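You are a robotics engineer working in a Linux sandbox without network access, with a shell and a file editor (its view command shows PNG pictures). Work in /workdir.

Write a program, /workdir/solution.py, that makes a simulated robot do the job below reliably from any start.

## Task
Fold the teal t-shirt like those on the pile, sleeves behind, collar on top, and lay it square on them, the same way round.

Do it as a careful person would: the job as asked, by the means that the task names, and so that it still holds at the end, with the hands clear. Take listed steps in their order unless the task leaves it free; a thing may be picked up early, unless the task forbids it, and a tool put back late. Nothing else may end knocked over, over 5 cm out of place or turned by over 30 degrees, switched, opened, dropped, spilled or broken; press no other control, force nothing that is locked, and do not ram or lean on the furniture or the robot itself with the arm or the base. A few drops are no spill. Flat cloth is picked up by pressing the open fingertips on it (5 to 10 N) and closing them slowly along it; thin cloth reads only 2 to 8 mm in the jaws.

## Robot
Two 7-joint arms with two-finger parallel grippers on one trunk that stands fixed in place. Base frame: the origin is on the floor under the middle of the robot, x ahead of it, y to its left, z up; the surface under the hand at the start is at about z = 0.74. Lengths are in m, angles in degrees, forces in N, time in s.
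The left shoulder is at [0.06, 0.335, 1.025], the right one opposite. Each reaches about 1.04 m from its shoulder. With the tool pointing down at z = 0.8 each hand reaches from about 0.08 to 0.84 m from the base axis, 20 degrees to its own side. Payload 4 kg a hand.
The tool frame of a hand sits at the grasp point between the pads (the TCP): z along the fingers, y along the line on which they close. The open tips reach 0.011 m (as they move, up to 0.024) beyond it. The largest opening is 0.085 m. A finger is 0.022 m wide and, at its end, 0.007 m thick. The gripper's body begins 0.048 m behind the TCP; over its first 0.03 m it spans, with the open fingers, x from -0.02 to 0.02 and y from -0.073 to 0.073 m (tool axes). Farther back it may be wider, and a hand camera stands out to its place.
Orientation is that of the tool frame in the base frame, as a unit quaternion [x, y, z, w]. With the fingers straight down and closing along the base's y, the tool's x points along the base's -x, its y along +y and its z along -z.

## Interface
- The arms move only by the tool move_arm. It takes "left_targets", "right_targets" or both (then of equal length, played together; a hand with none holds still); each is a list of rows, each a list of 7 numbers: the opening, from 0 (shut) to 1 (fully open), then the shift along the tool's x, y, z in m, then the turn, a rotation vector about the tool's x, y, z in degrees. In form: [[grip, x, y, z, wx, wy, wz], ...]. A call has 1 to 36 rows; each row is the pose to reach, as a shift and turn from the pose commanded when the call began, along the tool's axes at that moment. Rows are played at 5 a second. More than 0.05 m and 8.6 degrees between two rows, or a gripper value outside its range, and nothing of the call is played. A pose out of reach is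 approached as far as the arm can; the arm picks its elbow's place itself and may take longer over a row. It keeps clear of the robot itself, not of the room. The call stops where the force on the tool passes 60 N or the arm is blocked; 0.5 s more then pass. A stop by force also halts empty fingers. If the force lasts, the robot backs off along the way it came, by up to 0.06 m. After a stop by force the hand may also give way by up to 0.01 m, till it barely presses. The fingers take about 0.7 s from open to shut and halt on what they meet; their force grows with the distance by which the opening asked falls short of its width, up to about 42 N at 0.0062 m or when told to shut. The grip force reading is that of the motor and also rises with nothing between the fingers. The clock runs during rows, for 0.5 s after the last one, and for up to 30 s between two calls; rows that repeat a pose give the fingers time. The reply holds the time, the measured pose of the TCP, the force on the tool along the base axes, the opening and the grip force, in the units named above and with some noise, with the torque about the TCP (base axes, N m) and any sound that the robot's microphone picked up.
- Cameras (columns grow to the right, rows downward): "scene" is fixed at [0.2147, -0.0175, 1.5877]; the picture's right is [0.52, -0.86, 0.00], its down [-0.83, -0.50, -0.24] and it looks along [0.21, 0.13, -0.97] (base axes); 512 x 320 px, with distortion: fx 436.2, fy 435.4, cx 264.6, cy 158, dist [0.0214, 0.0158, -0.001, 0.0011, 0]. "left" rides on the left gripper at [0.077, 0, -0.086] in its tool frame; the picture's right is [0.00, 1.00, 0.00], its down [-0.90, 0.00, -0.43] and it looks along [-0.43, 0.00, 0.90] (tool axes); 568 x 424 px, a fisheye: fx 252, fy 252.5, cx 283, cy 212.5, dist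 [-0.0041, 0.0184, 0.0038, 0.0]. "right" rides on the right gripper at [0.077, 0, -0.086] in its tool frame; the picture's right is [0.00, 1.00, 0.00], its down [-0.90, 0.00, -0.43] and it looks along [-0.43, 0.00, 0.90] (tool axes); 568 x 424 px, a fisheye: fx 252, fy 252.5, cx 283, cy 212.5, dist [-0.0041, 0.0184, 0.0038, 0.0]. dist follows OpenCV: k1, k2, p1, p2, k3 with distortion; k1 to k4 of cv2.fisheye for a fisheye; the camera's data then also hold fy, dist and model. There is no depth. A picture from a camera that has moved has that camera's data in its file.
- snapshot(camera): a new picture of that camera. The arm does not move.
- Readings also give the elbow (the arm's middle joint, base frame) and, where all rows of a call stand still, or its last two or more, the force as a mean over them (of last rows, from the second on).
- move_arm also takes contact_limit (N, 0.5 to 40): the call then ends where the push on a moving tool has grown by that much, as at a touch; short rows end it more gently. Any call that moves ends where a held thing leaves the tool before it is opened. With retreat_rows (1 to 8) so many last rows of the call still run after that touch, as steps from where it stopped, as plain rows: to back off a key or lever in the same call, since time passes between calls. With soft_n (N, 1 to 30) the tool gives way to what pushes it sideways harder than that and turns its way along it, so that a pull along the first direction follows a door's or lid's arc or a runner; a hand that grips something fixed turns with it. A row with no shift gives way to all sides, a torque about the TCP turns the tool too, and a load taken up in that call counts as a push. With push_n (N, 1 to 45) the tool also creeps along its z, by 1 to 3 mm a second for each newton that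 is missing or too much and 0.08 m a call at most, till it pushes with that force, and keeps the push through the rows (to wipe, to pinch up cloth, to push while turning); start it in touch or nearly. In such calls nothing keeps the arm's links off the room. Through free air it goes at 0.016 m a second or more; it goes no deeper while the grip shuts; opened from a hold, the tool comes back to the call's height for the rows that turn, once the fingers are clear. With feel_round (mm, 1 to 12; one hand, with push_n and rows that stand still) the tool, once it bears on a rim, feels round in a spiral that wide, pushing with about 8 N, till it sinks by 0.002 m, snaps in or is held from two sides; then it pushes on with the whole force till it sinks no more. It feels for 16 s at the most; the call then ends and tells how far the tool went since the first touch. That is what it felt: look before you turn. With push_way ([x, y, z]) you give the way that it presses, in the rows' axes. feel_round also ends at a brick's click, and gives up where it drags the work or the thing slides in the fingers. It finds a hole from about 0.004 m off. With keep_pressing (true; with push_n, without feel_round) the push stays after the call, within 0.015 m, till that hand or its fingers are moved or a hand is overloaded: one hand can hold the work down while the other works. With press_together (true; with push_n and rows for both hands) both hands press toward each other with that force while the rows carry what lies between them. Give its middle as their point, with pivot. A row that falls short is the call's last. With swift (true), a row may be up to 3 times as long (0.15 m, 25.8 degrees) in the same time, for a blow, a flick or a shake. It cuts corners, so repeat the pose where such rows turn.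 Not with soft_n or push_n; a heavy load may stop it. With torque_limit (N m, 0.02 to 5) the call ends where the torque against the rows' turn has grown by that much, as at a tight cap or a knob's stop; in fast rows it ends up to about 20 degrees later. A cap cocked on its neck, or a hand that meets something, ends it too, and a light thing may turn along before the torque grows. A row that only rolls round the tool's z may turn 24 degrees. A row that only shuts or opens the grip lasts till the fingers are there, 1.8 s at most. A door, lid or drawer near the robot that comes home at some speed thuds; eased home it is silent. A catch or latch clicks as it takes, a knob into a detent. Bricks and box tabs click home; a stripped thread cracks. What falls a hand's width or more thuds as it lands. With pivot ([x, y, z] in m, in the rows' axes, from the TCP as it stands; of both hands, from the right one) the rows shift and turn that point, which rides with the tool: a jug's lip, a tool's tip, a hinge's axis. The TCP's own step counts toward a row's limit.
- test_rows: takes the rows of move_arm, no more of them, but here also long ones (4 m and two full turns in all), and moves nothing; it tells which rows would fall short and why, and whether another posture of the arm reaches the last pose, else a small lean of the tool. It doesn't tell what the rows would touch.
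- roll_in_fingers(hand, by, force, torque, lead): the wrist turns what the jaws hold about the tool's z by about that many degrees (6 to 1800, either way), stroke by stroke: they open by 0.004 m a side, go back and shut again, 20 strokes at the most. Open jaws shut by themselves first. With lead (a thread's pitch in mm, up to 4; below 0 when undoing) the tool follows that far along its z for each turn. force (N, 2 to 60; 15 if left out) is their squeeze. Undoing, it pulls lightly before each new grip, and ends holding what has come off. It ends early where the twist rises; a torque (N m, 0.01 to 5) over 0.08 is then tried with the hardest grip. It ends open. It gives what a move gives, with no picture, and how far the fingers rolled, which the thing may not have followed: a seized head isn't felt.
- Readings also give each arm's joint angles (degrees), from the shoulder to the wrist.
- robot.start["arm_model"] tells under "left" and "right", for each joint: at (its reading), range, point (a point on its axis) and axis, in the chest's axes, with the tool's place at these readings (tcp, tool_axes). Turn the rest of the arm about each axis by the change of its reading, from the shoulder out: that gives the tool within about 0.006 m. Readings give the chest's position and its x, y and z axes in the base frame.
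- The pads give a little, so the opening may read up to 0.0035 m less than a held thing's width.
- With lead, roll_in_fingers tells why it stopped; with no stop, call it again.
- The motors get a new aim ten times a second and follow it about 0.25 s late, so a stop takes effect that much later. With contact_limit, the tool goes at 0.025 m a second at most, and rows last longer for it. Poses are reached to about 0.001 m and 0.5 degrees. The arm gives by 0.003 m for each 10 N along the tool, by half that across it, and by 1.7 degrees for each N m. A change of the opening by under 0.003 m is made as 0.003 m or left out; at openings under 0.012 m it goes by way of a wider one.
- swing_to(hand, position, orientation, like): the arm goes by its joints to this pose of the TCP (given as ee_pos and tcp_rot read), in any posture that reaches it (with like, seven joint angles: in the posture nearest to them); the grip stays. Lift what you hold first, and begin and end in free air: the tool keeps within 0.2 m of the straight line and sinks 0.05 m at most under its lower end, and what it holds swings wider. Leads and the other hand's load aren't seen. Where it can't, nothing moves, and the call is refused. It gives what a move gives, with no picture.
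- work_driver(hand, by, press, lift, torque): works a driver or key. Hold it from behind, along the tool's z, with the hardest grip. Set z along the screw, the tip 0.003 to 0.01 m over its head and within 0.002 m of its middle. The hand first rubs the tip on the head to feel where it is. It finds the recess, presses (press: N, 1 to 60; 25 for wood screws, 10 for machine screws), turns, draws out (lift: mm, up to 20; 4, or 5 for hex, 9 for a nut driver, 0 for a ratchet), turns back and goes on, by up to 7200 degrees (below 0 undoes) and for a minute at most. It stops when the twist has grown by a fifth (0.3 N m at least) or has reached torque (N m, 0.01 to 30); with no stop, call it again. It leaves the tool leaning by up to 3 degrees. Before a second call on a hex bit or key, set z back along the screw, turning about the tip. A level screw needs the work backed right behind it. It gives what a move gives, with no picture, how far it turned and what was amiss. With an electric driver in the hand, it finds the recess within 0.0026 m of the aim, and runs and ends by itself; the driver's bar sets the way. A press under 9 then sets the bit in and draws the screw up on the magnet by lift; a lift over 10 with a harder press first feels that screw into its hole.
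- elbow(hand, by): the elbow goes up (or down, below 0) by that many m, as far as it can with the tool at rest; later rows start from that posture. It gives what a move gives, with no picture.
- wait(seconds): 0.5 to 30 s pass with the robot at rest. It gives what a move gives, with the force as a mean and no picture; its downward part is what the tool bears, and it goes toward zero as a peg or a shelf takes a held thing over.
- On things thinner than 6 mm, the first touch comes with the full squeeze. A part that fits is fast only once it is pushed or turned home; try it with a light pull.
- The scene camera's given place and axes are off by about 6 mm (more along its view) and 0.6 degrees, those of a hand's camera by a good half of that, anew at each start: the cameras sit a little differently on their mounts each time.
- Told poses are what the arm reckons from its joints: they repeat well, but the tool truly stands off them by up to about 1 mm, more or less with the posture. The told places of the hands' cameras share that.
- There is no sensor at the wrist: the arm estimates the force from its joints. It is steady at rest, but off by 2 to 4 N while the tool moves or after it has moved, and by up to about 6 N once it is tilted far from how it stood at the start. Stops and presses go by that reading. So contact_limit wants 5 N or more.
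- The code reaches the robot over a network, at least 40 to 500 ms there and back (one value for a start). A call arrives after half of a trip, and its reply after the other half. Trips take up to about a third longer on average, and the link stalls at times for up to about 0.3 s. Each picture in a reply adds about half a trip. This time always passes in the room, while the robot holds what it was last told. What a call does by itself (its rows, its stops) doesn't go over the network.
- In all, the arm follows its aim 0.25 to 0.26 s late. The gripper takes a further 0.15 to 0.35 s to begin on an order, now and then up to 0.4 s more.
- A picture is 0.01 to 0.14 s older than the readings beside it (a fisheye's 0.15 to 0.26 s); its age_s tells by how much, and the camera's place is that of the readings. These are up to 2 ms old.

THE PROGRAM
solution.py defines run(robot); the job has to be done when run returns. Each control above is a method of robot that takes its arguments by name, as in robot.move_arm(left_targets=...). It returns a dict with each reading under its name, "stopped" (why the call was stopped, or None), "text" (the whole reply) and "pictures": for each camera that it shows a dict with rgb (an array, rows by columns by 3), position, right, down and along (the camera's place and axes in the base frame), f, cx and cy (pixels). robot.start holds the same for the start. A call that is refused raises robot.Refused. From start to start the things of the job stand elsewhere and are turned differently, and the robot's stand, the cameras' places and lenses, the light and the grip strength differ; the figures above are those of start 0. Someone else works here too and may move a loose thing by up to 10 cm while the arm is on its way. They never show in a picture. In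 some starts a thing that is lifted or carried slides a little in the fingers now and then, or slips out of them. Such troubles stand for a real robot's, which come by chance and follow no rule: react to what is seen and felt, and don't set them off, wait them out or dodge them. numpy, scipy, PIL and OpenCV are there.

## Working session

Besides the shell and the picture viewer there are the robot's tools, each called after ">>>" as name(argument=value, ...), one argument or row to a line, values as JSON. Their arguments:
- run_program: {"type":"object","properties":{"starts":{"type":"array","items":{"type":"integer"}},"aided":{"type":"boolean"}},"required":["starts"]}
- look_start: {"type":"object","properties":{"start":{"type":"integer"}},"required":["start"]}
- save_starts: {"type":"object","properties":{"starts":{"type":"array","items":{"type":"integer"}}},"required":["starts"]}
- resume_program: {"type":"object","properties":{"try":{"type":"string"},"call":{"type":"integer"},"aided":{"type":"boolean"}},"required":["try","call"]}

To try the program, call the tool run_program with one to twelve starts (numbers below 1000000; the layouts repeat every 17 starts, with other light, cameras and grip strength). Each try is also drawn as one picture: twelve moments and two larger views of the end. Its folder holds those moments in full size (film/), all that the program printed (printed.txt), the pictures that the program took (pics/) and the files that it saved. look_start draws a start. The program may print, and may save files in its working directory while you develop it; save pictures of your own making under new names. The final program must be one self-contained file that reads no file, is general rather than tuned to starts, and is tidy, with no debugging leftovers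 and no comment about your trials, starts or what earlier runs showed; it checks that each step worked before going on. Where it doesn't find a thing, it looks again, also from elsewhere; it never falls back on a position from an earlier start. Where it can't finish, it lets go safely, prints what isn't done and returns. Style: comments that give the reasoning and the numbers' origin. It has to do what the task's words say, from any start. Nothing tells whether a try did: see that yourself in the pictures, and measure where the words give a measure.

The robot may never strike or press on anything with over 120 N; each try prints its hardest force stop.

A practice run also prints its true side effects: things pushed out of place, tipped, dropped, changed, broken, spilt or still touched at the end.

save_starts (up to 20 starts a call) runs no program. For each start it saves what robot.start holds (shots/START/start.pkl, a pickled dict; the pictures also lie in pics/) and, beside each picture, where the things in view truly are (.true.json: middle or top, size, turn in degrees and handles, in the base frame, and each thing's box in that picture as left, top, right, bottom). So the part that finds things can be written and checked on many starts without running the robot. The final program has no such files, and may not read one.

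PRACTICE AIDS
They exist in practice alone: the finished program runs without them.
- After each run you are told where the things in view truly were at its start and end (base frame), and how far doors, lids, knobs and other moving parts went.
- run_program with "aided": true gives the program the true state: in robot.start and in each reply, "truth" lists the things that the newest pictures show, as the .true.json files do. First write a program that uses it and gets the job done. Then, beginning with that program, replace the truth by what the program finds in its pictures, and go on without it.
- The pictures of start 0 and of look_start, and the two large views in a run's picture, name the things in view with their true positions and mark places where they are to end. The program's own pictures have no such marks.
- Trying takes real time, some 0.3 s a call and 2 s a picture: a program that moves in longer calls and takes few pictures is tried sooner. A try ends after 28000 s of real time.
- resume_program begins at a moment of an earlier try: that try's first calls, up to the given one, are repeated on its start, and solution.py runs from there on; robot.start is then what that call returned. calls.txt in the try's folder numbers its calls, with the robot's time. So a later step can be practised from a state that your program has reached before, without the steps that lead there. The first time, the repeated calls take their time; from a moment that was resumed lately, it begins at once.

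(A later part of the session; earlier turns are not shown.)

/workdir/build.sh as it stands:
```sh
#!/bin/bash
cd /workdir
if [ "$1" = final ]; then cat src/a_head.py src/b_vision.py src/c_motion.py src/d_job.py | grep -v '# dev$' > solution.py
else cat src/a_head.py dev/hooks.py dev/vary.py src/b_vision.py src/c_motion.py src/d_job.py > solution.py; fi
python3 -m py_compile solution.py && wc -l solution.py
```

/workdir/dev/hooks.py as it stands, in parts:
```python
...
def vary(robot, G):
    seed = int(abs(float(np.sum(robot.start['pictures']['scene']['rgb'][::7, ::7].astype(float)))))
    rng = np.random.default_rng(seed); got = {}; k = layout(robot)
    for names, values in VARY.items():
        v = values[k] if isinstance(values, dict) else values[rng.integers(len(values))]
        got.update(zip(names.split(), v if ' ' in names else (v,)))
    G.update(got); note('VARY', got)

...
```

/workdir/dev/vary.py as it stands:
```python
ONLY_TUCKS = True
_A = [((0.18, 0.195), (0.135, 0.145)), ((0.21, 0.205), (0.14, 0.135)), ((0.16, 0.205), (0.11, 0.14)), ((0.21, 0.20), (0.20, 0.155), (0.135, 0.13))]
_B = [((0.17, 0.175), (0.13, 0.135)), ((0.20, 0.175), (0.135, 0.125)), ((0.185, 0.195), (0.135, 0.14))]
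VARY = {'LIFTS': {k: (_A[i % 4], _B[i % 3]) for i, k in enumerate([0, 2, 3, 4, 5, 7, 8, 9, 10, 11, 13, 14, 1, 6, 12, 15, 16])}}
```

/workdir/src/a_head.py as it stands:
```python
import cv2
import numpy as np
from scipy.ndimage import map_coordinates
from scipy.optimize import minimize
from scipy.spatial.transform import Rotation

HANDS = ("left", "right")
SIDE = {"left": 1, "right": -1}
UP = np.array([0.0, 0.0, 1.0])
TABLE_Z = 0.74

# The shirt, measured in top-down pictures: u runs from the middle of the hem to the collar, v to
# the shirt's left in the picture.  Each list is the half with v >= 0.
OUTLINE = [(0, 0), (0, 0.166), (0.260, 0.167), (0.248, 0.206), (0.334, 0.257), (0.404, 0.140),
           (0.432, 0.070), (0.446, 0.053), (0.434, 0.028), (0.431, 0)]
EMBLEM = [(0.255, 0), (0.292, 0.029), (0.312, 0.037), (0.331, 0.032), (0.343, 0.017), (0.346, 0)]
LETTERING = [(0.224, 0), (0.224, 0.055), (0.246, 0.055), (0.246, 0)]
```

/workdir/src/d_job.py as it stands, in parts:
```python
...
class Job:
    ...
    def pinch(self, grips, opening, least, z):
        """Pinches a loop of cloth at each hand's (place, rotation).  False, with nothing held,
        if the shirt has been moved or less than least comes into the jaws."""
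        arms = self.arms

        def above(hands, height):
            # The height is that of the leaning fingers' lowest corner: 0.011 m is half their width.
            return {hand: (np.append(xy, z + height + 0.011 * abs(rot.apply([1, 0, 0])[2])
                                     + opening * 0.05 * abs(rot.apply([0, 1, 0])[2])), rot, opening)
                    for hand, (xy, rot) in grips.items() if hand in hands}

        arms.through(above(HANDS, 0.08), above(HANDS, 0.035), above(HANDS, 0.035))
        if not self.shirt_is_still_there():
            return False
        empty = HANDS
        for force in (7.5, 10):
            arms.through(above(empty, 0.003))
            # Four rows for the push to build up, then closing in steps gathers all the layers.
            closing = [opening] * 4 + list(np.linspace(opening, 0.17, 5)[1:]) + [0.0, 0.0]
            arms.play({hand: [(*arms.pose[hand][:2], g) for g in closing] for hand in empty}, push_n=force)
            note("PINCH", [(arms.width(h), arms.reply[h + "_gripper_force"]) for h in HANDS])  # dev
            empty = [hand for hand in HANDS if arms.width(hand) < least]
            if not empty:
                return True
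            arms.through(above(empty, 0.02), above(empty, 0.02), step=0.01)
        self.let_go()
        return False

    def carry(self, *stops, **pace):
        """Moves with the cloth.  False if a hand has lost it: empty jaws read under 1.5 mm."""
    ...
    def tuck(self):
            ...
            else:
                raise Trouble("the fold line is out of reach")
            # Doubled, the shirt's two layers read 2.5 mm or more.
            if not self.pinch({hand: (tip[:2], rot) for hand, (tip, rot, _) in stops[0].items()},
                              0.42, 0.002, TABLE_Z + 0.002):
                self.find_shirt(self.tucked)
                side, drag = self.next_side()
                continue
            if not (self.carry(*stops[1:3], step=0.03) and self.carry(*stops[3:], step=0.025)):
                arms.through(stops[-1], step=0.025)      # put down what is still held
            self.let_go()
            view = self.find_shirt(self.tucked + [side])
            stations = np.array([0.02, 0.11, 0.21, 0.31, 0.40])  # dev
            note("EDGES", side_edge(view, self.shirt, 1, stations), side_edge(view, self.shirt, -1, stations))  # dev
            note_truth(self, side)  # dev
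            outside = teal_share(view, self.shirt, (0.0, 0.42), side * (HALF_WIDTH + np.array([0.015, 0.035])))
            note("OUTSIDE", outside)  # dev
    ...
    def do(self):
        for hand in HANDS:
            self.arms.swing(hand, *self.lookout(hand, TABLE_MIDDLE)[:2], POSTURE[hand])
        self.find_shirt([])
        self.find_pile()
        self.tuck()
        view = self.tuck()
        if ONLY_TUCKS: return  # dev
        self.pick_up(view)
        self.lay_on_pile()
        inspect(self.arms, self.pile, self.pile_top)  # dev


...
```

```bash
cd /workdir; for k in 0 2 3 4 5 7 8 9 10 11 13 14; do echo "== $k"; grep -E "VARY|TRUTH|touch|^pile|HOVER|OUTSIDE|^plan|EDGES" runs/009_start$k/log.txt | cut -c1-220; done
```

```text
== 0
VARY {'LIFTS': (((0.18, 0.195), (0.135, 0.145)), ((0.17, 0.175), (0.13, 0.135)))}
touch [ 0.4082 -0.3532  0.7813] stopped in row 3 (right hand): the force on the tool changed by as much as was asked; the commanded pose now lies on the row's line, as far along as the tool got [0.2, 2.2, 1.9]
pile [ 0.4086 -0.3548] 27.3719 0.7813 (0.917, 0.784)
plan -1 ['right', 'left'] drag 0.0 [0, 10] None
HOVER 0.0035 (0.879, 0.588) (0.814, 0.584)
EDGES [0.167 0.165 0.165 0.243 0.149] [0.091 0.089 0.086 0.086 0.086]
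TRUTH -1 0.759 0.77 [-0.     0.16   0.003] [ 0.002 -0.033  0.001] [0.334 0.044 0.001] [0.344 0.246 0.002]
OUTSIDE 0.0
plan 1 ['right', 'left'] drag 0.0 [0, 18] None
HOVER 0.0034 (0.771, 0.566) (0.7, 0.583)
EDGES [0.09  0.09  0.091 0.09  0.089] [0.099 0.096 0.091 0.09  0.09 ]
TRUTH 1 0.762 0.53 [0.002 0.026 0.002] [ 0.004 -0.037  0.001] [0.332 0.032 0.001] [ 0.341 -0.057  0.005]
OUTSIDE 0.0
== 2
VARY {'LIFTS': (((0.21, 0.205), (0.14, 0.135)), ((0.2, 0.175), (0.135, 0.125)))}
touch [ 0.4053 -0.4278  0.7812] stopped in row 3 (right hand): the force on the tool changed by as much as was asked; the commanded pose now lies on the row's line, as far along as the tool got [-0.4, -0.3, 1.4]
pile [ 0.3987 -0.4356] 10.0356 0.7812 (0.888, 0.802)
plan 1 ['left', 'right'] drag 0.0 [0, 22] None
HOVER 0.0022 (0.857, 0.523) (0.848, 0.517)
EDGES [0.092 0.09  0.089 0.087 0.085] [0.168 0.167 0.167 0.242 0.153]
TRUTH 1 0.761 0.78 [-0.006  0.034  0.002] [ 0.    -0.169  0.002] [ 0.347 -0.253  0.003] [ 0.323 -0.051  0.001]
OUTSIDE 0.0
plan -1 ['left', 'right'] drag 0.0 [0, 38] None
HOVER 0.0027 (0.795, 0.497) (0.775, 0.493)
EDGES [0.092 0.089 0.087 0.087 0.089] [0.095 0.09  0.088 0.088 0.085]
TRUTH -1 0.762 0.51 [-0.002  0.04   0.002] [ 0.003 -0.028  0.001] [0.346 0.066 0.006] [ 0.337 -0.01   0.012]
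OUTSIDE 0.0
== 3
VARY {'LIFTS': (((0.16, 0.205), (0.11, 0.14)), ((0.185, 0.195), (0.135, 0.14)))}
touch [ 0.431  -0.4364  0.7808] stopped in row 3 (right hand): the force on the tool changed by as much as was asked; the commanded pose now lies on the row's line, as far along as the tool got [-0.5, -0.2, -2.9]
pile [ 0.4313 -0.4345] -2.9759 0.7808 (0.891, 0.782)
plan 1 ['left', 'right'] drag 0.0 [0, 14] None
HOVER 0.004 (0.812, 0.558) (0.764, 0.567)
EDGES [0.087 0.088 0.086 0.086 0.087] [0.162 0.165 0.166 0.243 0.152]
TRUTH 1 0.76 0.78 [-0.005  0.025  0.002] [-0.002 -0.168  0.002] [ 0.343 -0.254  0.003] [ 0.323 -0.037  0.001]
OUTSIDE 0.0
plan -1 ['left', 'right'] drag 0.0 [0, 28] None
HOVER 0.0098 (0.831, 0.521) (0.763, 0.522)
EDGES [0.095 0.092 0.089 0.088 0.089] [0.093 0.095 0.092 0.089 0.087]
TRUTH -1 0.766 0.52 [-0.002  0.042  0.002] [-0.001 -0.035  0.002] [0.341 0.055 0.006] [0.328 0.021 0.016]
OUTSIDE 0.0
== 4
VARY {'LIFTS': (((0.21, 0.2), (0.2, 0.155), (0.135, 0.13)), ((0.17, 0.175), (0.13, 0.135)))}
touch [ 0.4337 -0.4388  0.7813] stopped in row 3 (right hand): the force on the tool changed by as much as was asked; the commanded pose now lies on the row's line, as far along as the tool got [-0.3, 0.4, -0.2]
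pile [ 0.4374 -0.4367] 11.7266 0.7813 (0.907, 0.792)
plan -1 ['right', 'left'] drag 0.0 [0, 10] None
HOVER 0.0056 (0.851, 0.567) (0.773, 0.58)
EDGES [0.169 0.166 0.166 0.245 0.152] [0.088 0.089 0.089 0.088 0.084]
TRUTH -1 0.76 0.77 [-0.006  0.16   0.013] [-0.006 -0.021  0.002] [0.332 0.068 0.001] [0.333 0.248 0.008]
OUTSIDE 0.0
plan 1 ['right', 'left'] drag 0.0 [0, 22] None
HOVER 0.0055 (0.761, 0.527) (0.689, 0.54)
EDGES [0.091 0.088 0.088 0.088 0.086] [0.093 0.091 0.089 0.087 0.084]
TRUTH 1 0.764 0.51 [-0.008  0.034  0.002] [-0.004 -0.024  0.002] [0.337 0.072 0.003] [ 0.333 -0.049  0.006]
OUTSIDE 0.0
== 5
VARY {'LIFTS': (((0.18, 0.195), (0.135, 0.145)), ((0.2, 0.175), (0.135, 0.125)))}
touch [ 0.4222 -0.3997  0.7816] stopped in row 3 (right hand): the force on the tool changed by as much as was asked; the commanded pose now lies on the row's line, as far along as the tool got [1.4, 0.3, 3.2]
pile [ 0.4224 -0.4031] -24.2091 0.7816 (0.875, 0.785)
plan -1 ['right', 'left'] drag 0.0 [0, 0] None
HOVER 0.0063 (0.872, 0.595) (0.816, 0.601)
EDGES [0.162 0.163 0.163 0.241 0.146] [0.087 0.087 0.088 0.087 0.084]
TRUTH -1 0.759 0.78 [0.001 0.163 0.002] [ 0.002 -0.026  0.002] [0.329 0.049 0.001] [0.346 0.248 0.003]
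OUTSIDE 0.0
plan 1 ['right', 'left'] drag 0.0 [0, 12] None
HOVER 0.002 (0.858, 0.568) (0.837, 0.568)
EDGES [0.084 0.088 0.09  0.089 0.086] [0.09  0.089 0.09  0.088 0.087]
TRUTH 1 0.765 0.51 [0.003 0.027 0.002] [ 0.002 -0.029  0.001] [0.325 0.051 0.001] [ 0.343 -0.059  0.005]
OUTSIDE 0.0
== 7
VARY {'LIFTS': (((0.21, 0.205), (0.14, 0.135)), ((0.185, 0.195), (0.135, 0.14)))}
touch [ 0.4157 -0.4596  0.7818] stopped in row 3 (right hand): the force on the tool changed by as much as was asked; the commanded pose now lies on the row's line, as far along as the tool got [-0.4, 0.9, -0.4]
pile [ 0.4129 -0.4602] -11.4829 0.7818 (0.882, 0.782)
plan 1 ['left', 'right'] drag 0.0 [0, 14] None
HOVER 0.0018 (0.889, 0.553) (0.862, 0.561)
EDGES [0.089 0.089 0.088 0.085 0.087] [0.167 0.167 0.167 0.243 0.157]
TRUTH 1 0.761 0.78 [-0.006  0.022  0.002] [-0.    -0.169  0.002] [ 0.347 -0.252  0.003] [ 0.326 -0.061  0.001]
OUTSIDE 0.0
plan -1 ['left', 'right'] drag 0.0 [0, 26] None
HOVER 0.0048 (0.743, 0.535) (0.73, 0.527)
EDGES [0.094 0.092 0.092 0.089 0.089] [0.094 0.094 0.093 0.09  0.088]
TRUTH -1 0.762 0.52 [-0.005  0.037  0.002] [ 0.004 -0.032  0.002] [0.342 0.061 0.005] [ 0.326 -0.053  0.001]
OUTSIDE 0.0
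== 8
VARY {'LIFTS': (((0.16, 0.205), (0.11, 0.14)), ((0.17, 0.175), (0.13, 0.135)))}
touch [ 0.4376 -0.4288  0.7821] stopped in row 3 (right hand): the force on the tool changed by as much as was asked; the commanded pose now lies on the row's line, as far along as the tool got [0.2, 0.2, 1.6]
pile [ 0.4376 -0.4264] 2.2225 0.7821 (0.9, 0.785)
plan -1 ['right', 'left'] drag 0.0 [0, 0] None
HOVER 0.0107 (0.692, 0.585) (0.673, 0.581)
EDGES [0.166 0.166 0.166 0.245 0.156] [0.088 0.09  0.09  0.089 0.086]
TRUTH -1 0.759 0.78 [-0.003  0.166  0.002] [ 0.    -0.033  0.002] [0.326 0.044 0.001] [0.343 0.253 0.003]
OUTSIDE 0.0
plan 1 ['right', 'left'] drag 0.0 [0, 8] None
HOVER 0.0063 (0.679, 0.553) (0.614, 0.555)
EDGES [0.087 0.088 0.088 0.086 0.083] [0.09  0.09  0.088 0.088 0.088]
TRUTH 1 0.762 0.51 [-0.001  0.031  0.002] [ 0.001 -0.038  0.002] [0.325 0.044 0.007] [ 0.34  -0.052  0.005]
OUTSIDE 0.0
== 9
VARY {'LIFTS': (((0.21, 0.2), (0.2, 0.155), (0.135, 0.13)), ((0.2, 0.175), (0.135, 0.125)))}
touch [ 0.3625 -0.4319  0.781 ] stopped in row 3 (right hand): the force on the tool changed by as much as was asked; the commanded pose now lies on the row's line, as far along as the tool got [-0.2, 0.2, 0.6]
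pile [ 0.3585 -0.4327] 15.2545 0.781 (0.914, 0.795)
plan -1 ['right', 'left'] drag 0.0 [0, 0] None
HOVER 0.0027 (0.81, 0.589) (0.779, 0.594)
EDGES [0.163 0.166 0.166 0.243 0.152] [0.089 0.09  0.089 0.087 0.085]
TRUTH -1 0.758 0.79 [-0.003  0.166  0.01 ] [-0.003 -0.028  0.001] [0.338 0.07  0.002] [0.344 0.252 0.004]
OUTSIDE 0.0
plan 1 ['right', 'left'] drag 0.0 [0, 16] None
HOVER 0.003 (0.845, 0.561) (0.826, 0.561)
EDGES [0.083 0.085 0.086 0.084 0.084] [0.088 0.087 0.087 0.086 0.086]
TRUTH 1 0.763 0.5 [-0.     0.026  0.002] [ 0.001 -0.023  0.001] [0.338 0.073 0.001] [ 0.341 -0.067  0.006]
OUTSIDE 0.0
== 10
VARY {'LIFTS': (((0.18, 0.195), (0.135, 0.145)), ((0.185, 0.195), (0.135, 0.14)))}
touch [ 0.5028 -0.375   0.7811] stopped in row 3 (right hand): the force on the tool changed by as much as was asked; the commanded pose now lies on the row's line, as far along as the tool got [0.4, -1.6, 2.3]
pile [ 0.5017 -0.3734] 2.4762 0.7811 (0.912, 0.791)
plan -1 ['right', 'left'] drag 0.0 [0, 0] None
HOVER 0.0067 (0.606, 0.607) (0.511, 0.579)
EDGES [0.165 0.166 0.166 0.244 0.156] [0.089 0.09  0.09  0.088 0.088]
TRUTH -1 0.759 0.79 [-0.002  0.166  0.002] [-0.    -0.024  0.001] [0.335 0.049 0.001] [0.344 0.252 0.003]
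OUTSIDE 0.0
plan 1 ['right', 'left'] drag 0.0 [0, 6] None
HOVER 0.0076 (0.585, 0.575) (0.514, 0.57)
EDGES [0.088 0.089 0.089 0.088 0.085] [0.092 0.09  0.089 0.089 0.091]
TRUTH 1 0.764 0.51 [0.001 0.03  0.002] [ 0.002 -0.032  0.001] [0.328 0.044 0.001] [ 0.342 -0.034  0.004]
OUTSIDE 0.0
== 11
VARY {'LIFTS': (((0.21, 0.205), (0.14, 0.135)), ((0.17, 0.175), (0.13, 0.135)))}
touch [ 0.4338 -0.3589  0.7814] stopped in row 3 (right hand): the force on the tool changed by as much as was asked; the commanded pose now lies on the row's line, as far along as the tool got [0.2, 0.1, -0.5]
pile [ 0.4299 -0.3601] -25.8367 0.7814 (0.869, 0.791)
plan -1 ['right', 'left'] drag 0.0 [0, 8] None
HOVER 0.001 (0.892, 0.55) (0.889, 0.551)
EDGES [0.165 0.166 0.165 0.243 0.146] [0.091 0.09  0.088 0.088 0.086]
TRUTH -1 0.758 0.79 [-0.004  0.167  0.002] [-0.001 -0.032  0.002] [0.335 0.065 0.001] [0.342 0.252 0.003]
OUTSIDE 0.0
plan 1 ['right', 'left'] drag 0.0 [0, 22] None
HOVER 0.0014 (0.846, 0.531) (0.829, 0.532)
EDGES [0.087 0.088 0.088 0.086 0.083] [0.097 0.089 0.09  0.089 0.09 ]
TRUTH 1 0.763 0.52 [-0.001  0.03   0.002] [-0.001 -0.04   0.001] [0.339 0.061 0.001] [ 0.341 -0.064  0.005]
OUTSIDE 0.0
== 13
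VARY {'LIFTS': (((0.16, 0.205), (0.11, 0.14)), ((0.2, 0.175), (0.135, 0.125)))}
touch [ 0.4569 -0.3248  0.7811] stopped in row 3 (right hand): the force on the tool changed by as much as was asked; the commanded pose now lies on the row's line, as far along as the tool got [1.2, -2.1, 0.1]
pile [ 0.4547 -0.3282] 31.1278 0.7811 (0.919, 0.794)
plan -1 ['right', 'left'] drag 0.04 [0, 10] None
HOVER 0.0012 (0.815, 0.557) (0.815, 0.553)
EDGES [0.163 0.165 0.164 0.243 0.148] [0.086 0.089 0.089 0.088 0.084]
TRUTH -1 0.76 0.78 [-0.001  0.164  0.002] [ 0.001 -0.024  0.002] [0.327 0.04  0.001] [0.343 0.25  0.003]
OUTSIDE 0.0
plan 1 ['right', 'left'] drag 0.0 [0, 22] None
HOVER 0.003 (0.844, 0.53) (0.794, 0.536)
EDGES [0.087 0.09  0.09  0.09  0.09 ] [0.089 0.091 0.093 0.095 0.093]
TRUTH 1 0.763 0.52 [0.001 0.027 0.002] [ 0.004 -0.024  0.002] [0.325 0.034 0.007] [ 0.341 -0.06   0.005]
OUTSIDE 0.0
== 14
VARY {'LIFTS': (((0.21, 0.2), (0.2, 0.155), (0.135, 0.13)), ((0.185, 0.195), (0.135, 0.14)))}
touch [ 0.4461 -0.3804  0.7817] stopped in row 3 (right hand): the force on the tool changed by as much as was asked; the commanded pose now lies on the row's line, as far along as the tool got [0.1, -0.3, 1.1]
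pile [ 0.4432 -0.3866] 31.1116 0.7817 (0.901, 0.791)
plan 1 ['left', 'right'] drag 0.0 [0, 12] None
HOVER 0.0075 (0.817, 0.583) (0.755, 0.576)
EDGES [0.087 0.087 0.086 0.085 0.086] [0.165 0.165 0.165 0.24  0.149]
TRUTH 1 0.76 0.78 [-0.003  0.021  0.002] [ 0.002 -0.17   0.002] [ 0.349 -0.253  0.003] [ 0.335 -0.074  0.001]
OUTSIDE 0.0
plan -1 ['left', 'right'] drag 0.0 [0, 26] None
HOVER 0.0057 (0.851, 0.532) (0.769, 0.52)
EDGES [0.09  0.089 0.088 0.088 0.091] [0.09  0.091 0.091 0.09  0.087]
TRUTH -1 0.763 0.52 [0.003 0.034 0.002] [ 0.008 -0.025  0.001] [0.347 0.059 0.005] [0.345 0.011 0.012]
OUTSIDE 0.0
```

```bash
cd /workdir; ls runs/009_start14 runs/009_start14/film runs/009_start14/pics; cat runs/009_start14/calls.txt | cut -c1-100 | tail -22; grep -E "PINCH|HELD" runs/009_start{2,3,7,14,4,9}/log.txt
```

```text
runs/009_start14:
calls.txt
film
film.png
log.txt
pics
printed.txt
solution.py

runs/009_start14/film:
00_0s.png
01_10s.png
02_25s.png
03_30s.png
04_37s.png
05_53s.png
06_59s.png
07_65s.png
08_73s.png
09_79s.png
10_87s.png
11_87s.png

runs/009_start14/pics:
000_left.json
000_left.png
000_right.json
000_right.png
000_scene.json
000_scene.png
006_left.json
006_left.png
007_right.json
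007_right.png
009_right.json
009_right.png
015_right.json
015_right.png
020_left.json
020_left.png
021_right.json
021_right.png
032_left.json
032_left.png
033_right.json
033_right.png
034_scene.json
034_scene.png
038_left.json
038_left.png
039_right.json
039_right.png
051_left.json
051_left.png
052_right.json
052_right.png
053_scene.json
053_scene.png
20 53.1 s move_arm
21 55.3 s move_arm
22 56.2 s move_arm
23 58.7 s move_arm
24 58.9 s snapshot
25 59.2 s snapshot
26 59.6 s snapshot
27 59.9 s test_rows
28 60.1 s test_rows
29 63.1 s move_arm
30 63.3 s snapshot
31 63.6 s snapshot
32 64.9 s move_arm
33 73.2 s move_arm
34 76.1 s move_arm
35 79.0 s move_arm
36 81.3 s move_arm
37 83.0 s move_arm
38 86.2 s move_arm
39 86.4 s snapshot
40 86.7 s snapshot
41 87.1 s snapshot
runs/009_start2/log.txt:PINCH [(0.0065, 3.7), (0.0036, 23.4)]
runs/009_start2/log.txt:HELD [0.0036, 0.0036]
runs/009_start2/log.txt:HELD [0.0036, 0.0036]
runs/009_start2/log.txt:PINCH [(0.0032, 23.2), (0.0058, 2.9)]
runs/009_start2/log.txt:HELD [0.0029, 0.0029]
runs/009_start2/log.txt:HELD [0.0029, 0.0029]
runs/009_start3/log.txt:PINCH [(0.0047, 7.3), (0.0043, 8.2)]
runs/009_start3/log.txt:HELD [0.0043, 0.004]
runs/009_start3/log.txt:HELD [0.0043, 0.004]
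runs/009_start3/log.txt:PINCH [(0.0043, 4.3), (0.0028, 39.0)]
runs/009_start3/log.txt:HELD [0.0025, 0.0028]
runs/009_start3/log.txt:HELD [0.0025, 0.0028]
runs/009_start7/log.txt:PINCH [(0.0056, 5.5), (0.0044, 5.9)]
runs/009_start7/log.txt:HELD [0.0036, 0.0044]
runs/009_start7/log.txt:HELD [0.0036, 0.0044]
runs/009_start7/log.txt:PINCH [(0.0032, 44.5), (0.0048, 5.2)]
runs/009_start7/log.txt:HELD [0.0032, 0.0044]
runs/009_start7/log.txt:HELD [0.0032, 0.0044]
runs/009_start14/log.txt:PINCH [(0.0055, 6.9), (0.0044, 7.6)]
runs/009_start14/log.txt:HELD [0.0047, 0.0044]
runs/009_start14/log.txt:HELD [0.0047, 0.0044]
runs/009_start14/log.txt:PINCH [(0.0051, 4.8), (0.004, 6.3)]
runs/009_start14/log.txt:HELD [0.0036, 0.0036]
runs/009_start14/log.txt:HELD [0.0036, 0.0036]
runs/009_start4/log.txt:PINCH [(0.0026, 38.8), (0.0063, 4.3)]
runs/009_start4/log.txt:HELD [0.0026, 0.0026]
runs/009_start4/log.txt:HELD [0.0026, 0.0026]
runs/009_start4/log.txt:PINCH [(0.0033, 39.1), (0.0033, 39.1)]
runs/009_start4/log.txt:HELD [0.0033, 0.0033]
runs/009_start4/log.txt:HELD [0.0026, 0.0033]
runs/009_start9/log.txt:PINCH [(0.0053, 3.4), (0.0069, 4.2)]
runs/009_start9/log.txt:HELD [0.0036, 0.0036]
runs/009_start9/log.txt:HELD [0.0036, 0.0036]
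runs/009_start9/log.txt:PINCH [(0.0056, 2.7), (0.0056, 4.2)]
runs/009_start9/log.txt:HELD [0.0036, 0.005]
runs/009_start9/log.txt:HELD [0.0036, 0.005]
```

View /workdir/runs/009_start14/film.png

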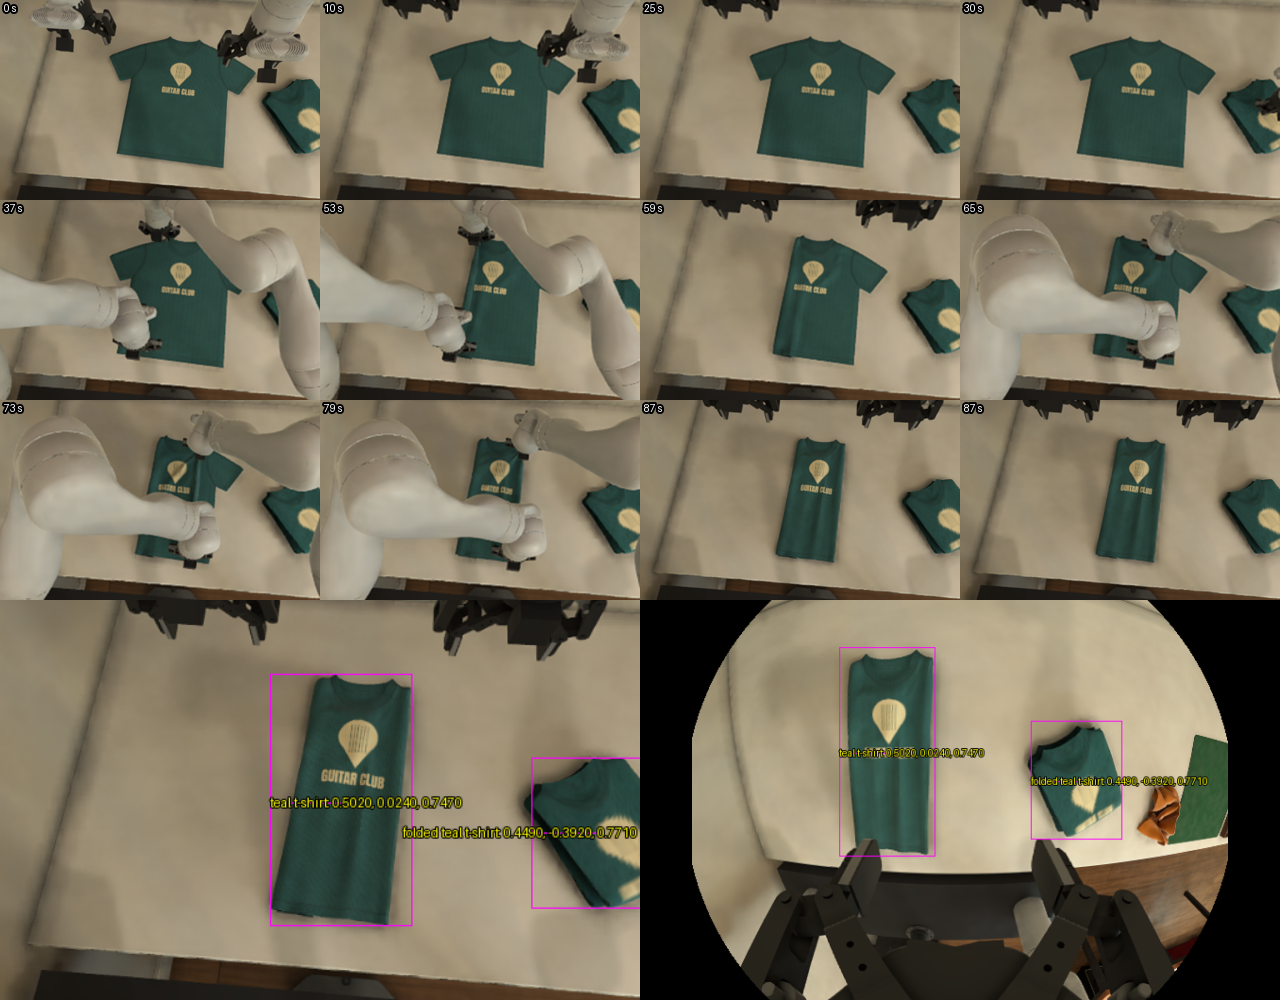

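```bash
cd /workdir; ls shots; cat dev/summ.py | head -50
```

```text
0
1
10
11
12
13
14
15
16
2
3
4
5
6
7
8
9
import sys,re,glob,os
b=sys.argv[1]
for d in sorted(glob.glob(f'/workdir/runs/{b}_start*'),key=lambda d:int(d.split('start')[1])):
    L=open(d+'/log.txt').read(); g=lambda p:re.findall(r'(?m)^'+p+r' ?(.*)$',L)
    mm=lambda s:'/'.join(f'{1000*float(x):.1f}' for x in re.findall(r'0\.00?\d+|0\.0(?!\d)',s))
    v=eval(g('VARY')[0]) if g('VARY') else {}
    E=max(map(float,re.findall(r' E(-?[\d.]+)',L)))
    ed=re.findall(r'[\d.]+|nan',g('EDGES')[-1]) if g('EDGES') else []
    W=[round(1000*(float(a)+float(c))) if 'nan' not in (a,c) else -1 for a,c in zip(ed[:5],ed[5:])]
    leans=re.findall(r'lean left (\S+) (\S+)',L)
    print(d.split('start')[1],list(v.values()),'E',E,'W',W,'P',[mm(x) for x in g('PINCH')],'UP',[mm(x) for x in g('UP')+g('DOWN')],'lean',max([(float(a),float(c)) for a,c in leans],default=0),'top',[x.split()[-3] for x in g(r'pile \[')],'mid',g('MIDLAY'))
```

```bash
cd /workdir; python3 - <<'E'
s=open('dev/vary.py').read()
i=s.index('ONLY_TUCKS')
s=s[:i]+'''ONLY_TUCKS = True
_A = ((0.21, 0.20), (0.20, 0.155), (0.135, 0.13))
_B = [((0.06, 0.125), (0.17, 0.175), (0.13, 0.135)), ((0.05, 0.115), (0.11, 0.16), (0.19, 0.172), (0.18, 0.15), (0.135, 0.125)), ((0.18, 0.17), (0.175, 0.145), (0.135, 0.12))]
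VARY = {'LIFTS': [(_A, b) for b in _B]}
'''
open('dev/vary.py','w').write(s)
s=open('src/d_job.py').read()
s=s.replace("[1:]) + [0.0, 0.0]","[1:]) + [0.0] * 3")
s=s.replace("self.carry(*stops[1:3], step=0.03) and self.carry(*stops[3:], step=0.025)","self.carry(*stops[1:-2], step=0.028) and self.carry(*stops[-2:], step=0.025)")
open('src/d_job.py','w').write(s)
E
./build.sh
cat > dev/tucks.py <<'E'
import sys,re,glob
for d in sorted(glob.glob(f'/workdir/runs/{sys.argv[1]}_start*'),key=lambda d:int(d.split('start')[1])):
    L=open(d+'/log.txt').read(); v=eval(re.search(r'(?m)^VARY (.*)',L)[1])
    out=[]
    for m in re.finditer(r'(?m)^TRUTH (\S+) (\S+) (\S+) (.*)',L):
        P=[[float(x) for x in p.split()] for p in re.findall(r'\[(.*?)\]',m[4])]; s=int(m[1])
        out.append((s,m[2],P))
    if len(out)<2: print(d,'incomplete'); continue
    s=out[0][0]; a,b=(3,2) if s==1 else (2,3)
    f=lambda p:'%d/%d'%(round(1000*p[1]),round(1000*p[2]))
    print(d.split('start')[1],v.get('LIFTS',[0,0])[1],'first',s,'sleeve1',f(out[0][2][a]),'->',f(out[-1][2][a]),'sleeve2',f(out[-1][2][b]),'hem',f(out[-1][2][0]),f(out[-1][2][1]),'top',out[-1][1],'lean',re.findall(r'(?m)^plan.*\[\d+, (\d+)\]',L))
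E
```

```text
673 solution.py
```

>>> run_program(
  starts=[2,3,7,14,19,20,24,31,36,37,41,48],
  aided=true,
)

```text
start 2: the program ran to its end; ended at 83 s after 41 calls; force stops 0; side effects: none; picture: runs/010_start2/film.png
truly, at the start (base frame, m): teal t-shirt middle [0.509, 0.065, 0.742], its own corners (two of the hem, then the upper outer ends) [[0.288, 0.245, 0.742], [0.268, -0.087, 0.742], [0.608, -0.194, 0.743], [0.639, 0.309, 0.743]], the middle of its top edge [0.712, 0.052, 0.742], 100% lying open; folded teal t-shirt middle [0.401, -0.438, 0.771], turned -80.0 degrees; folded teal t-shirt middle [0.412, -0.426, 0.75], turned -83.0 degrees
truly, at the end (base frame, m): teal t-shirt middle [0.51, 0.062, 0.747], its own corners (two of the hem, then the upper outer ends) [[0.277, 0.116, 0.742], [0.283, 0.057, 0.742], [0.625, 0.122, 0.745], [0.609, -0.02, 0.741]], the middle of its top edge [0.709, 0.061, 0.742], 50% lying open

start 3: the program ran to its end; ended at 88 s after 41 calls; force stops 0; side effects: none; picture: runs/010_start3/film.png
truly, at the start (base frame, m): teal t-shirt middle [0.499, 0.023, 0.742], its own corners (two of the hem, then the upper outer ends) [[0.282, 0.208, 0.742], [0.255, -0.124, 0.742], [0.593, -0.238, 0.743], [0.632, 0.264, 0.742]], the middle of its top edge [0.701, 0.006, 0.742], 100% lying open; folded teal t-shirt middle [0.429, -0.441, 0.771], turned -93.0 degrees; folded teal t-shirt middle [0.439, -0.441, 0.75], turned -95.0 degrees
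truly, at the end (base frame, m): teal t-shirt middle [0.498, 0.03, 0.747], its own corners (two of the hem, then the upper outer ends) [[0.268, 0.073, 0.742], [0.269, 0.024, 0.742], [0.612, 0.079, 0.745], [0.603, -0.051, 0.742]], the middle of its top edge [0.697, 0.013, 0.742], 50% lying open

start 7: the program ran to its end; ended at 92 s after 41 calls; force stops 0; side effects: none; picture: runs/010_start7/film.png
truly, at the start (base frame, m): teal t-shirt middle [0.483, 0.043, 0.742], its own corners (two of the hem, then the upper outer ends) [[0.248, 0.204, 0.742], [0.255, -0.129, 0.742], [0.604, -0.206, 0.743], [0.592, 0.298, 0.743]], the middle of its top edge [0.686, 0.048, 0.742], 100% lying open; folded teal t-shirt middle [0.413, -0.462, 0.771], turned -102.0 degrees; folded teal t-shirt middle [0.423, -0.464, 0.75], turned -104.0 degrees
truly, at the end (base frame, m): teal t-shirt middle [0.486, 0.049, 0.747], its own corners (two of the hem, then the upper outer ends) [[0.253, 0.073, 0.742], [0.257, 0.021, 0.741], [0.599, 0.116, 0.747], [0.604, 0.046, 0.75]], the middle of its top edge [0.683, 0.053, 0.742], 52% lying open

start 14: the program ran to its end; ended at 91 s after 41 calls; force stops 0; side effects: none; picture: runs/010_start14/film.png
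truly, at the start (base frame, m): teal t-shirt middle [0.5, 0.013, 0.742], its own corners (two of the hem, then the upper outer ends) [[0.277, 0.191, 0.742], [0.26, -0.142, 0.742], [0.602, -0.245, 0.743], [0.627, 0.259, 0.743]], the middle of its top edge [0.703, 0.002, 0.742], 100% lying open; folded teal t-shirt middle [0.449, -0.392, 0.771], turned -59.0 degrees; folded teal t-shirt middle [0.454, -0.387, 0.75], turned -62.0 degrees
truly, at the end (base frame, m): teal t-shirt middle [0.499, 0.02, 0.748], its own corners (two of the hem, then the upper outer ends) [[0.27, 0.072, 0.742], [0.269, 0.013, 0.742], [0.603, 0.029, 0.752], [0.604, 0.035, 0.748]], the middle of its top edge [0.698, 0.004, 0.742], 51% lying open; folded teal t-shirt middle [0.449, -0.392, 0.771], turned -59.0 degrees

start 19: the program ran to its end; ended at 95 s after 41 calls; force stops 0; side effects: none; picture: runs/010_start19/film.png
truly, at the start (base frame, m): teal t-shirt middle [0.509, 0.065, 0.742], its own corners (two of the hem, then the upper outer ends) [[0.288, 0.245, 0.742], [0.268, -0.087, 0.742], [0.608, -0.194, 0.743], [0.639, 0.309, 0.743]], the middle of its top edge [0.712, 0.052, 0.742], 100% lying open; folded teal t-shirt middle [0.401, -0.438, 0.771], turned -80.0 degrees; folded teal t-shirt middle [0.412, -0.426, 0.75], turned -83.0 degrees
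truly, at the end (base frame, m): teal t-shirt middle [0.505, 0.069, 0.747], its own corners (two of the hem, then the upper outer ends) [[0.278, 0.134, 0.742], [0.274, 0.051, 0.741], [0.618, 0.114, 0.744], [0.607, -0.01, 0.741]], the middle of its top edge [0.705, 0.064, 0.742], 51% lying open

start 20: the program ran to its end; ended at 92 s after 41 calls; force stops 0; side effects: none; picture: runs/010_start20/film.png
truly, at the start (base frame, m): teal t-shirt middle [0.499, 0.022, 0.742], its own corners (two of the hem, then the upper outer ends) [[0.282, 0.207, 0.742], [0.255, -0.124, 0.742], [0.593, -0.238, 0.743], [0.632, 0.264, 0.742]], the middle of its top edge [0.701, 0.006, 0.742], 100% lying open; folded teal t-shirt middle [0.429, -0.441, 0.771], turned -93.0 degrees; folded teal t-shirt middle [0.439, -0.441, 0.75], turned -96.0 degrees
truly, at the end (base frame, m): teal t-shirt middle [0.502, 0.03, 0.747], its own corners (two of the hem, then the upper outer ends) [[0.273, 0.079, 0.742], [0.275, 0.038, 0.741], [0.618, 0.073, 0.744], [0.604, -0.053, 0.742]], the middle of its top edge [0.7, 0.02, 0.742], 49% lying open

start 24: the program ran to its end; ended at 91 s after 41 calls; force stops 0; side effects: none; picture: runs/010_start24/film.png
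truly, at the start (base frame, m): teal t-shirt middle [0.483, 0.043, 0.742], its own corners (two of the hem, then the upper outer ends) [[0.248, 0.204, 0.742], [0.255, -0.129, 0.742], [0.604, -0.206, 0.743], [0.592, 0.298, 0.743]], the middle of its top edge [0.686, 0.048, 0.742], 100% lying open; folded teal t-shirt middle [0.413, -0.462, 0.771], turned -102.0 degrees; folded teal t-shirt middle [0.423, -0.464, 0.75], turned -104.0 degrees
truly, at the end (base frame, m): teal t-shirt middle [0.484, 0.039, 0.747], its own corners (two of the hem, then the upper outer ends) [[0.257, 0.05, 0.742], [0.253, 0.01, 0.742], [0.588, 0.113, 0.75], [0.599, -0.039, 0.742]], the middle of its top edge [0.684, 0.047, 0.742], 49% lying open

start 31: the program ran to its end; ended at 94 s after 41 calls; force stops 0; side effects: none; picture: runs/010_start31/film.png
truly, at the start (base frame, m): teal t-shirt middle [0.5, 0.013, 0.742], its own corners (two of the hem, then the upper outer ends) [[0.277, 0.191, 0.742], [0.261, -0.142, 0.742], [0.602, -0.245, 0.743], [0.627, 0.259, 0.743]], the middle of its top edge [0.703, 0.003, 0.742], 100% lying open; folded teal t-shirt middle [0.449, -0.392, 0.771], turned -59.0 degrees; folded teal t-shirt middle [0.455, -0.387, 0.75], turned -62.0 degrees
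truly, at the end (base frame, m): teal t-shirt middle [0.501, 0.013, 0.747], its own corners (two of the hem, then the upper outer ends) [[0.273, 0.052, 0.742], [0.271, 0.009, 0.742], [0.614, 0.062, 0.744], [0.607, -0.066, 0.741]], the middle of its top edge [0.7, -0.003, 0.742], 49% lying open

start 36: the program ran to its end; ended at 106 s after 41 calls; force stops 0; side effects: none; picture: runs/010_start36/film.png
truly, at the start (base frame, m): teal t-shirt middle [0.509, 0.065, 0.742], its own corners (two of the hem, then the upper outer ends) [[0.288, 0.245, 0.742], [0.268, -0.087, 0.742], [0.608, -0.194, 0.743], [0.639, 0.309, 0.743]], the middle of its top edge [0.712, 0.052, 0.742], 100% lying open; folded teal t-shirt middle [0.401, -0.438, 0.771], turned -80.0 degrees; folded teal t-shirt middle [0.412, -0.426, 0.75], turned -83.0 degrees
truly, at the end (base frame, m): teal t-shirt middle [0.512, 0.072, 0.747], its own corners (two of the hem, then the upper outer ends) [[0.285, 0.125, 0.742], [0.284, 0.07, 0.741], [0.625, 0.129, 0.745], [0.619, -0.008, 0.741]], the middle of its top edge [0.71, 0.051, 0.742], 49% lying open

start 37: the program ran to its end; ended at 99 s after 41 calls; force stops 0; side effects: none; picture: runs/010_start37/film.png
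truly, at the start (base frame, m): teal t-shirt middle [0.499, 0.023, 0.742], its own corners (two of the hem, then the upper outer ends) [[0.282, 0.208, 0.742], [0.255, -0.124, 0.742], [0.593, -0.238, 0.743], [0.632, 0.264, 0.742]], the middle of its top edge [0.701, 0.006, 0.742], 100% lying open; folded teal t-shirt middle [0.429, -0.441, 0.771], turned -93.0 degrees; folded teal t-shirt middle [0.439, -0.441, 0.75], turned -95.0 degrees
truly, at the end (base frame, m): teal t-shirt middle [0.499, 0.019, 0.747], its own corners (two of the hem, then the upper outer ends) [[0.272, 0.072, 0.742], [0.268, 0.008, 0.742], [0.618, 0.074, 0.749], [0.607, -0.063, 0.742]], the middle of its top edge [0.697, 0.006, 0.742], 50% lying open

start 41: the program ran to its end; ended at 115 s after 62 calls; force stops 0; side effects: none; picture: runs/010_start41/film.png
truly, at the start (base frame, m): teal t-shirt middle [0.483, 0.043, 0.742], its own corners (two of the hem, then the upper outer ends) [[0.248, 0.204, 0.742], [0.255, -0.129, 0.742], [0.604, -0.206, 0.743], [0.592, 0.298, 0.743]], the middle of its top edge [0.686, 0.048, 0.742], 100% lying open; folded teal t-shirt middle [0.413, -0.462, 0.771], turned -102.0 degrees; folded teal t-shirt middle [0.423, -0.464, 0.75], turned -104.0 degrees
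truly, at the end (base frame, m): teal t-shirt middle [0.483, 0.036, 0.744], its own corners (two of the hem, then the upper outer ends) [[0.247, 0.098, 0.742], [0.258, -0.105, 0.742], [0.607, -0.18, 0.742], [0.591, 0.002, 0.741]], the middle of its top edge [0.683, 0.076, 0.742], 79% lying open
Not done: a side of the shirt would not stay behind it

start 48: the program ran to its end; ended at 102 s after 41 calls; force stops 0; side effects: none; picture: runs/010_start48/film.png
truly, at the start (base frame, m): teal t-shirt middle [0.5, 0.013, 0.742], its own corners (two of the hem, then the upper outer ends) [[0.277, 0.191, 0.742], [0.26, -0.142, 0.742], [0.602, -0.245, 0.743], [0.627, 0.259, 0.743]], the middle of its top edge [0.703, 0.002, 0.742], 100% lying open; folded teal t-shirt middle [0.449, -0.392, 0.771], turned -59.0 degrees; folded teal t-shirt middle [0.454, -0.387, 0.75], turned -62.0 degrees
truly, at the end (base frame, m): teal t-shirt middle [0.501, 0.016, 0.747], its own corners (two of the hem, then the upper outer ends) [[0.271, 0.056, 0.742], [0.272, 0.009, 0.742], [0.616, 0.078, 0.745], [0.607, -0.06, 0.741]], the middle of its top edge [0.701, 0.007, 0.742], 50% lying open
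```

```bash
cd /workdir; python3 dev/tucks.py 010
```

```text
2 ((0.05, 0.115), (0.11, 0.16), (0.19, 0.172), (0.18, 0.15), (0.135, 0.125)) first 1 sleeve1 -71/1 -> -77/1 sleeve2 65/5 hem 38/2 -21/2 top 0.762 lean ['22', '34']
3 ((0.06, 0.125), (0.17, 0.175), (0.13, 0.135)) first 1 sleeve1 -70/1 -> -74/2 sleeve2 56/5 hem 19/2 -29/2 top 0.765 lean ['14', '24']
7 ((0.18, 0.17), (0.175, 0.145), (0.135, 0.12)) first 1 sleeve1 -72/1 -> -6/10 sleeve2 64/7 hem 30/2 -22/1 top 0.762 lean ['14', '0']
14 ((0.18, 0.17), (0.175, 0.145), (0.135, 0.12)) first 1 sleeve1 -72/1 -> 21/8 sleeve2 15/12 hem 34/2 -25/2 top 0.767 lean ['12', '22']
19 ((0.06, 0.125), (0.17, 0.175), (0.13, 0.135)) first 1 sleeve1 -74/1 -> -73/1 sleeve2 51/4 hem 51/2 -32/1 top 0.762 lean ['22', '32']
20 ((0.06, 0.125), (0.17, 0.175), (0.13, 0.135)) first 1 sleeve1 -71/1 -> -78/2 sleeve2 49/4 hem 20/2 -20/1 top 0.765 lean ['14', '24']
24 ((0.05, 0.115), (0.11, 0.16), (0.19, 0.172), (0.18, 0.15), (0.135, 0.125)) first 1 sleeve1 -73/1 -> -81/2 sleeve2 71/10 hem 14/2 -26/2 top 0.763 lean ['12', '24']
31 ((0.06, 0.125), (0.17, 0.175), (0.13, 0.135)) first 1 sleeve1 -73/1 -> -74/1 sleeve2 54/4 hem 21/2 -22/2 top 0.765 lean ['12', '22']
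36 ((0.06, 0.125), (0.17, 0.175), (0.13, 0.135)) first 1 sleeve1 -71/1 -> -73/1 sleeve2 64/5 hem 28/2 -27/1 top 0.766 lean ['22', '34']
37 ((0.18, 0.17), (0.175, 0.145), (0.135, 0.12)) first 1 sleeve1 -76/1 -> -72/2 sleeve2 66/9 hem 33/2 -31/2 top 0.764 lean ['12', '24']
/workdir/runs/010_start41 incomplete
48 ((0.05, 0.115), (0.11, 0.16), (0.19, 0.172), (0.18, 0.15), (0.135, 0.125)) first 1 sleeve1 -70/1 -> -74/1 sleeve2 65/5 hem 23/2 -24/2 top 0.763 lean ['12', '24']
```

```bash
cd /workdir; grep -vE "^   lean" runs/010_start41/log.txt | cut -c1-330 | sed -n '1,3p;14,75p' | sed -E 's/ q\[[^]]*\]//g; s/F\[[^]]*\]//g' | cut -c1-260; cat runs/010_start41/printed.txt
```

```text
LAYOUT 9 0.072
VARY {'LIFTS': (((0.21, 0.2), (0.2, 0.155), (0.135, 0.13)), ((0.05, 0.115), (0.11, 0.16), (0.19, 0.172), (0.18, 0.15), (0.135, 0.125)))}
  t=9.3 | l [0.508, 0.18, 1.124]  w0.0851 g0.0 | r [0.503, -0.205, 0.975]  w0.0851 g0.0 E0.32 
plan 1 ['left', 'right'] drag 0.0 [0, 14] None
  t=40.1 | l [0.274, 0.131, 0.802]  w0.0355 g0.0 | r [0.657, 0.132, 0.803]  w0.0355 g0.1 E0.24 
HOVER 0.0076 (0.634, 0.6) (0.55, 0.611)
  t=42.9 | l [0.274, 0.132, 0.769]  w0.0355 g0.2 | r [0.657, 0.133, 0.771]  w0.0355 g0.1 E0.21 
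  t=51.8 | l [0.275, 0.131, 0.767]  w0.0038 g22.7 | r [0.66, 0.134, 0.768]  w0.0058 g3.9 E0.21 
PINCH [(0.0038, 22.7), (0.0058, 3.9)]
  t=56.8 | l [0.273, -0.002, 0.891]  w0.0035 g22.5 | r [0.66, -0.003, 0.888]  w0.0048 g2.3 E0.22 
HELD [0.0035, 0.0048]
  t=59.5 | l [0.27, 0.143, 0.776]  w0.0035 g23.0 | r [0.66, 0.142, 0.775]  w0.0051 g2.2 E0.22 
HELD [0.0035, 0.0051]
  t=62.1 | l [0.27, 0.143, 0.836]  w0.0294 g0.1 | r [0.66, 0.142, 0.836]  w0.0301 g0.1 E0.28 
  t=63.2 | l [0.27, 0.142, 0.883]  w0.0294 g0.1 | r [0.659, 0.142, 0.882]  w0.0301 g0.0 E0.31 
  t=66.1 | l [0.508, 0.181, 1.123]  w0.0851 g0.0 | r [0.508, -0.121, 1.125]  w0.0851 g0.2 E0.32 
shirt (0.0, 0.0) [0.2533 0.0672] 1.4747 0.9033 0.6895
EDGES [0.088 0.089 0.089 0.086 0.088] [0.165 0.166 0.166 0.243 0.158]
TRUTH 1 0.759 0.79 [-0.005  0.031  0.002] [ 0.    -0.172  0.002] [ 0.347 -0.256  0.002] [ 0.336 -0.074  0.001]
OUTSIDE 0.0
plan -1 ['left', 'right'] drag 0.0 [0, 26] None
  t=72.1 | l [0.275, -0.022, 0.801]  w0.0355 g0.1 | r [0.652, -0.008, 0.804]  w0.0358 g0.0 E0.16 
HOVER 0.0222 (0.757, 0.551) (0.651, 0.559)
  t=75.5 | l [0.276, -0.022, 0.884]  w0.0355 g0.1 | r [0.652, -0.007, 0.881]  w0.0358 g0.1 E0.21 
  t=78.3 | l [0.509, 0.182, 1.123]  w0.0851 g0.3 | r [0.508, -0.119, 1.124]  w0.0851 g0.2 E0.32 
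shirt (0.0, 0.0) [0.2532 0.0671] 1.4856 0.9036 0.6872
plan -1 ['left', 'right'] drag 0.0 [0, 26] None
  t=84.3 | l [0.276, -0.022, 0.801]  w0.0355 g0.1 | r [0.653, -0.007, 0.804]  w0.0355 g0.1 E0.16 
HOVER 0.0224 (0.753, 0.55) (0.646, 0.557)
  t=86.8 | l [0.276, -0.021, 0.884]  w0.0355 g0.1 | r [0.652, -0.008, 0.882]  w0.0355 g0.1 E0.21 
  t=90.3 | l [0.508, 0.181, 1.123]  w0.0851 g0.0 | r [0.508, -0.12, 1.124]  w0.0848 g0.1 E0.32 
shirt (0.0, 0.0) [0.2534 0.0672] 1.4481 0.9053 0.6922
plan -1 ['left', 'right'] drag 0.0 [0, 26] None
  t=96.3 | l [0.276, -0.022, 0.802]  w0.0355 g0.0 | r [0.652, -0.008, 0.804]  w0.0365 g0.1 E0.16 
HOVER 0.0225 (0.753, 0.551) (0.644, 0.559)
  t=98.8 | l [0.276, -0.021, 0.884]  w0.0355 g0.1 | r [0.652, -0.009, 0.882]  w0.0365 g0.1 E0.21 
  t=101.8 | l [0.508, 0.181, 1.124]  w0.0851 g0.2 | r [0.509, -0.119, 1.125]  w0.0848 g0.0 E0.32 
shirt (0.0, 0.0) [0.2534 0.0677] 1.4183 0.9022 0.6946
plan -1 ['left', 'right'] drag 0.0 [0, 26] None
  t=107.1 | l [0.276, -0.02, 0.801]  w0.0355 g0.1 | r [0.652, -0.007, 0.804]  w0.0358 g0.0 E0.16 
HOVER 0.0218 (0.752, 0.549) (0.641, 0.558)
  t=109.8 | l [0.276, -0.021, 0.884]  w0.0355 g0.2 | r [0.652, -0.008, 0.882]  w0.0358 g0.0 E0.21 
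  t=113.2 | l [0.509, 0.181, 1.123]  w0.0848 g0.0 | r [0.509, -0.12, 1.124]  w0.0851 g0.1 E0.32 
shirt (0.0, 0.0) [0.2534 0.0673] 1.452 0.9052 0.6902
Not done: a side of the shirt would not stay behind it
```

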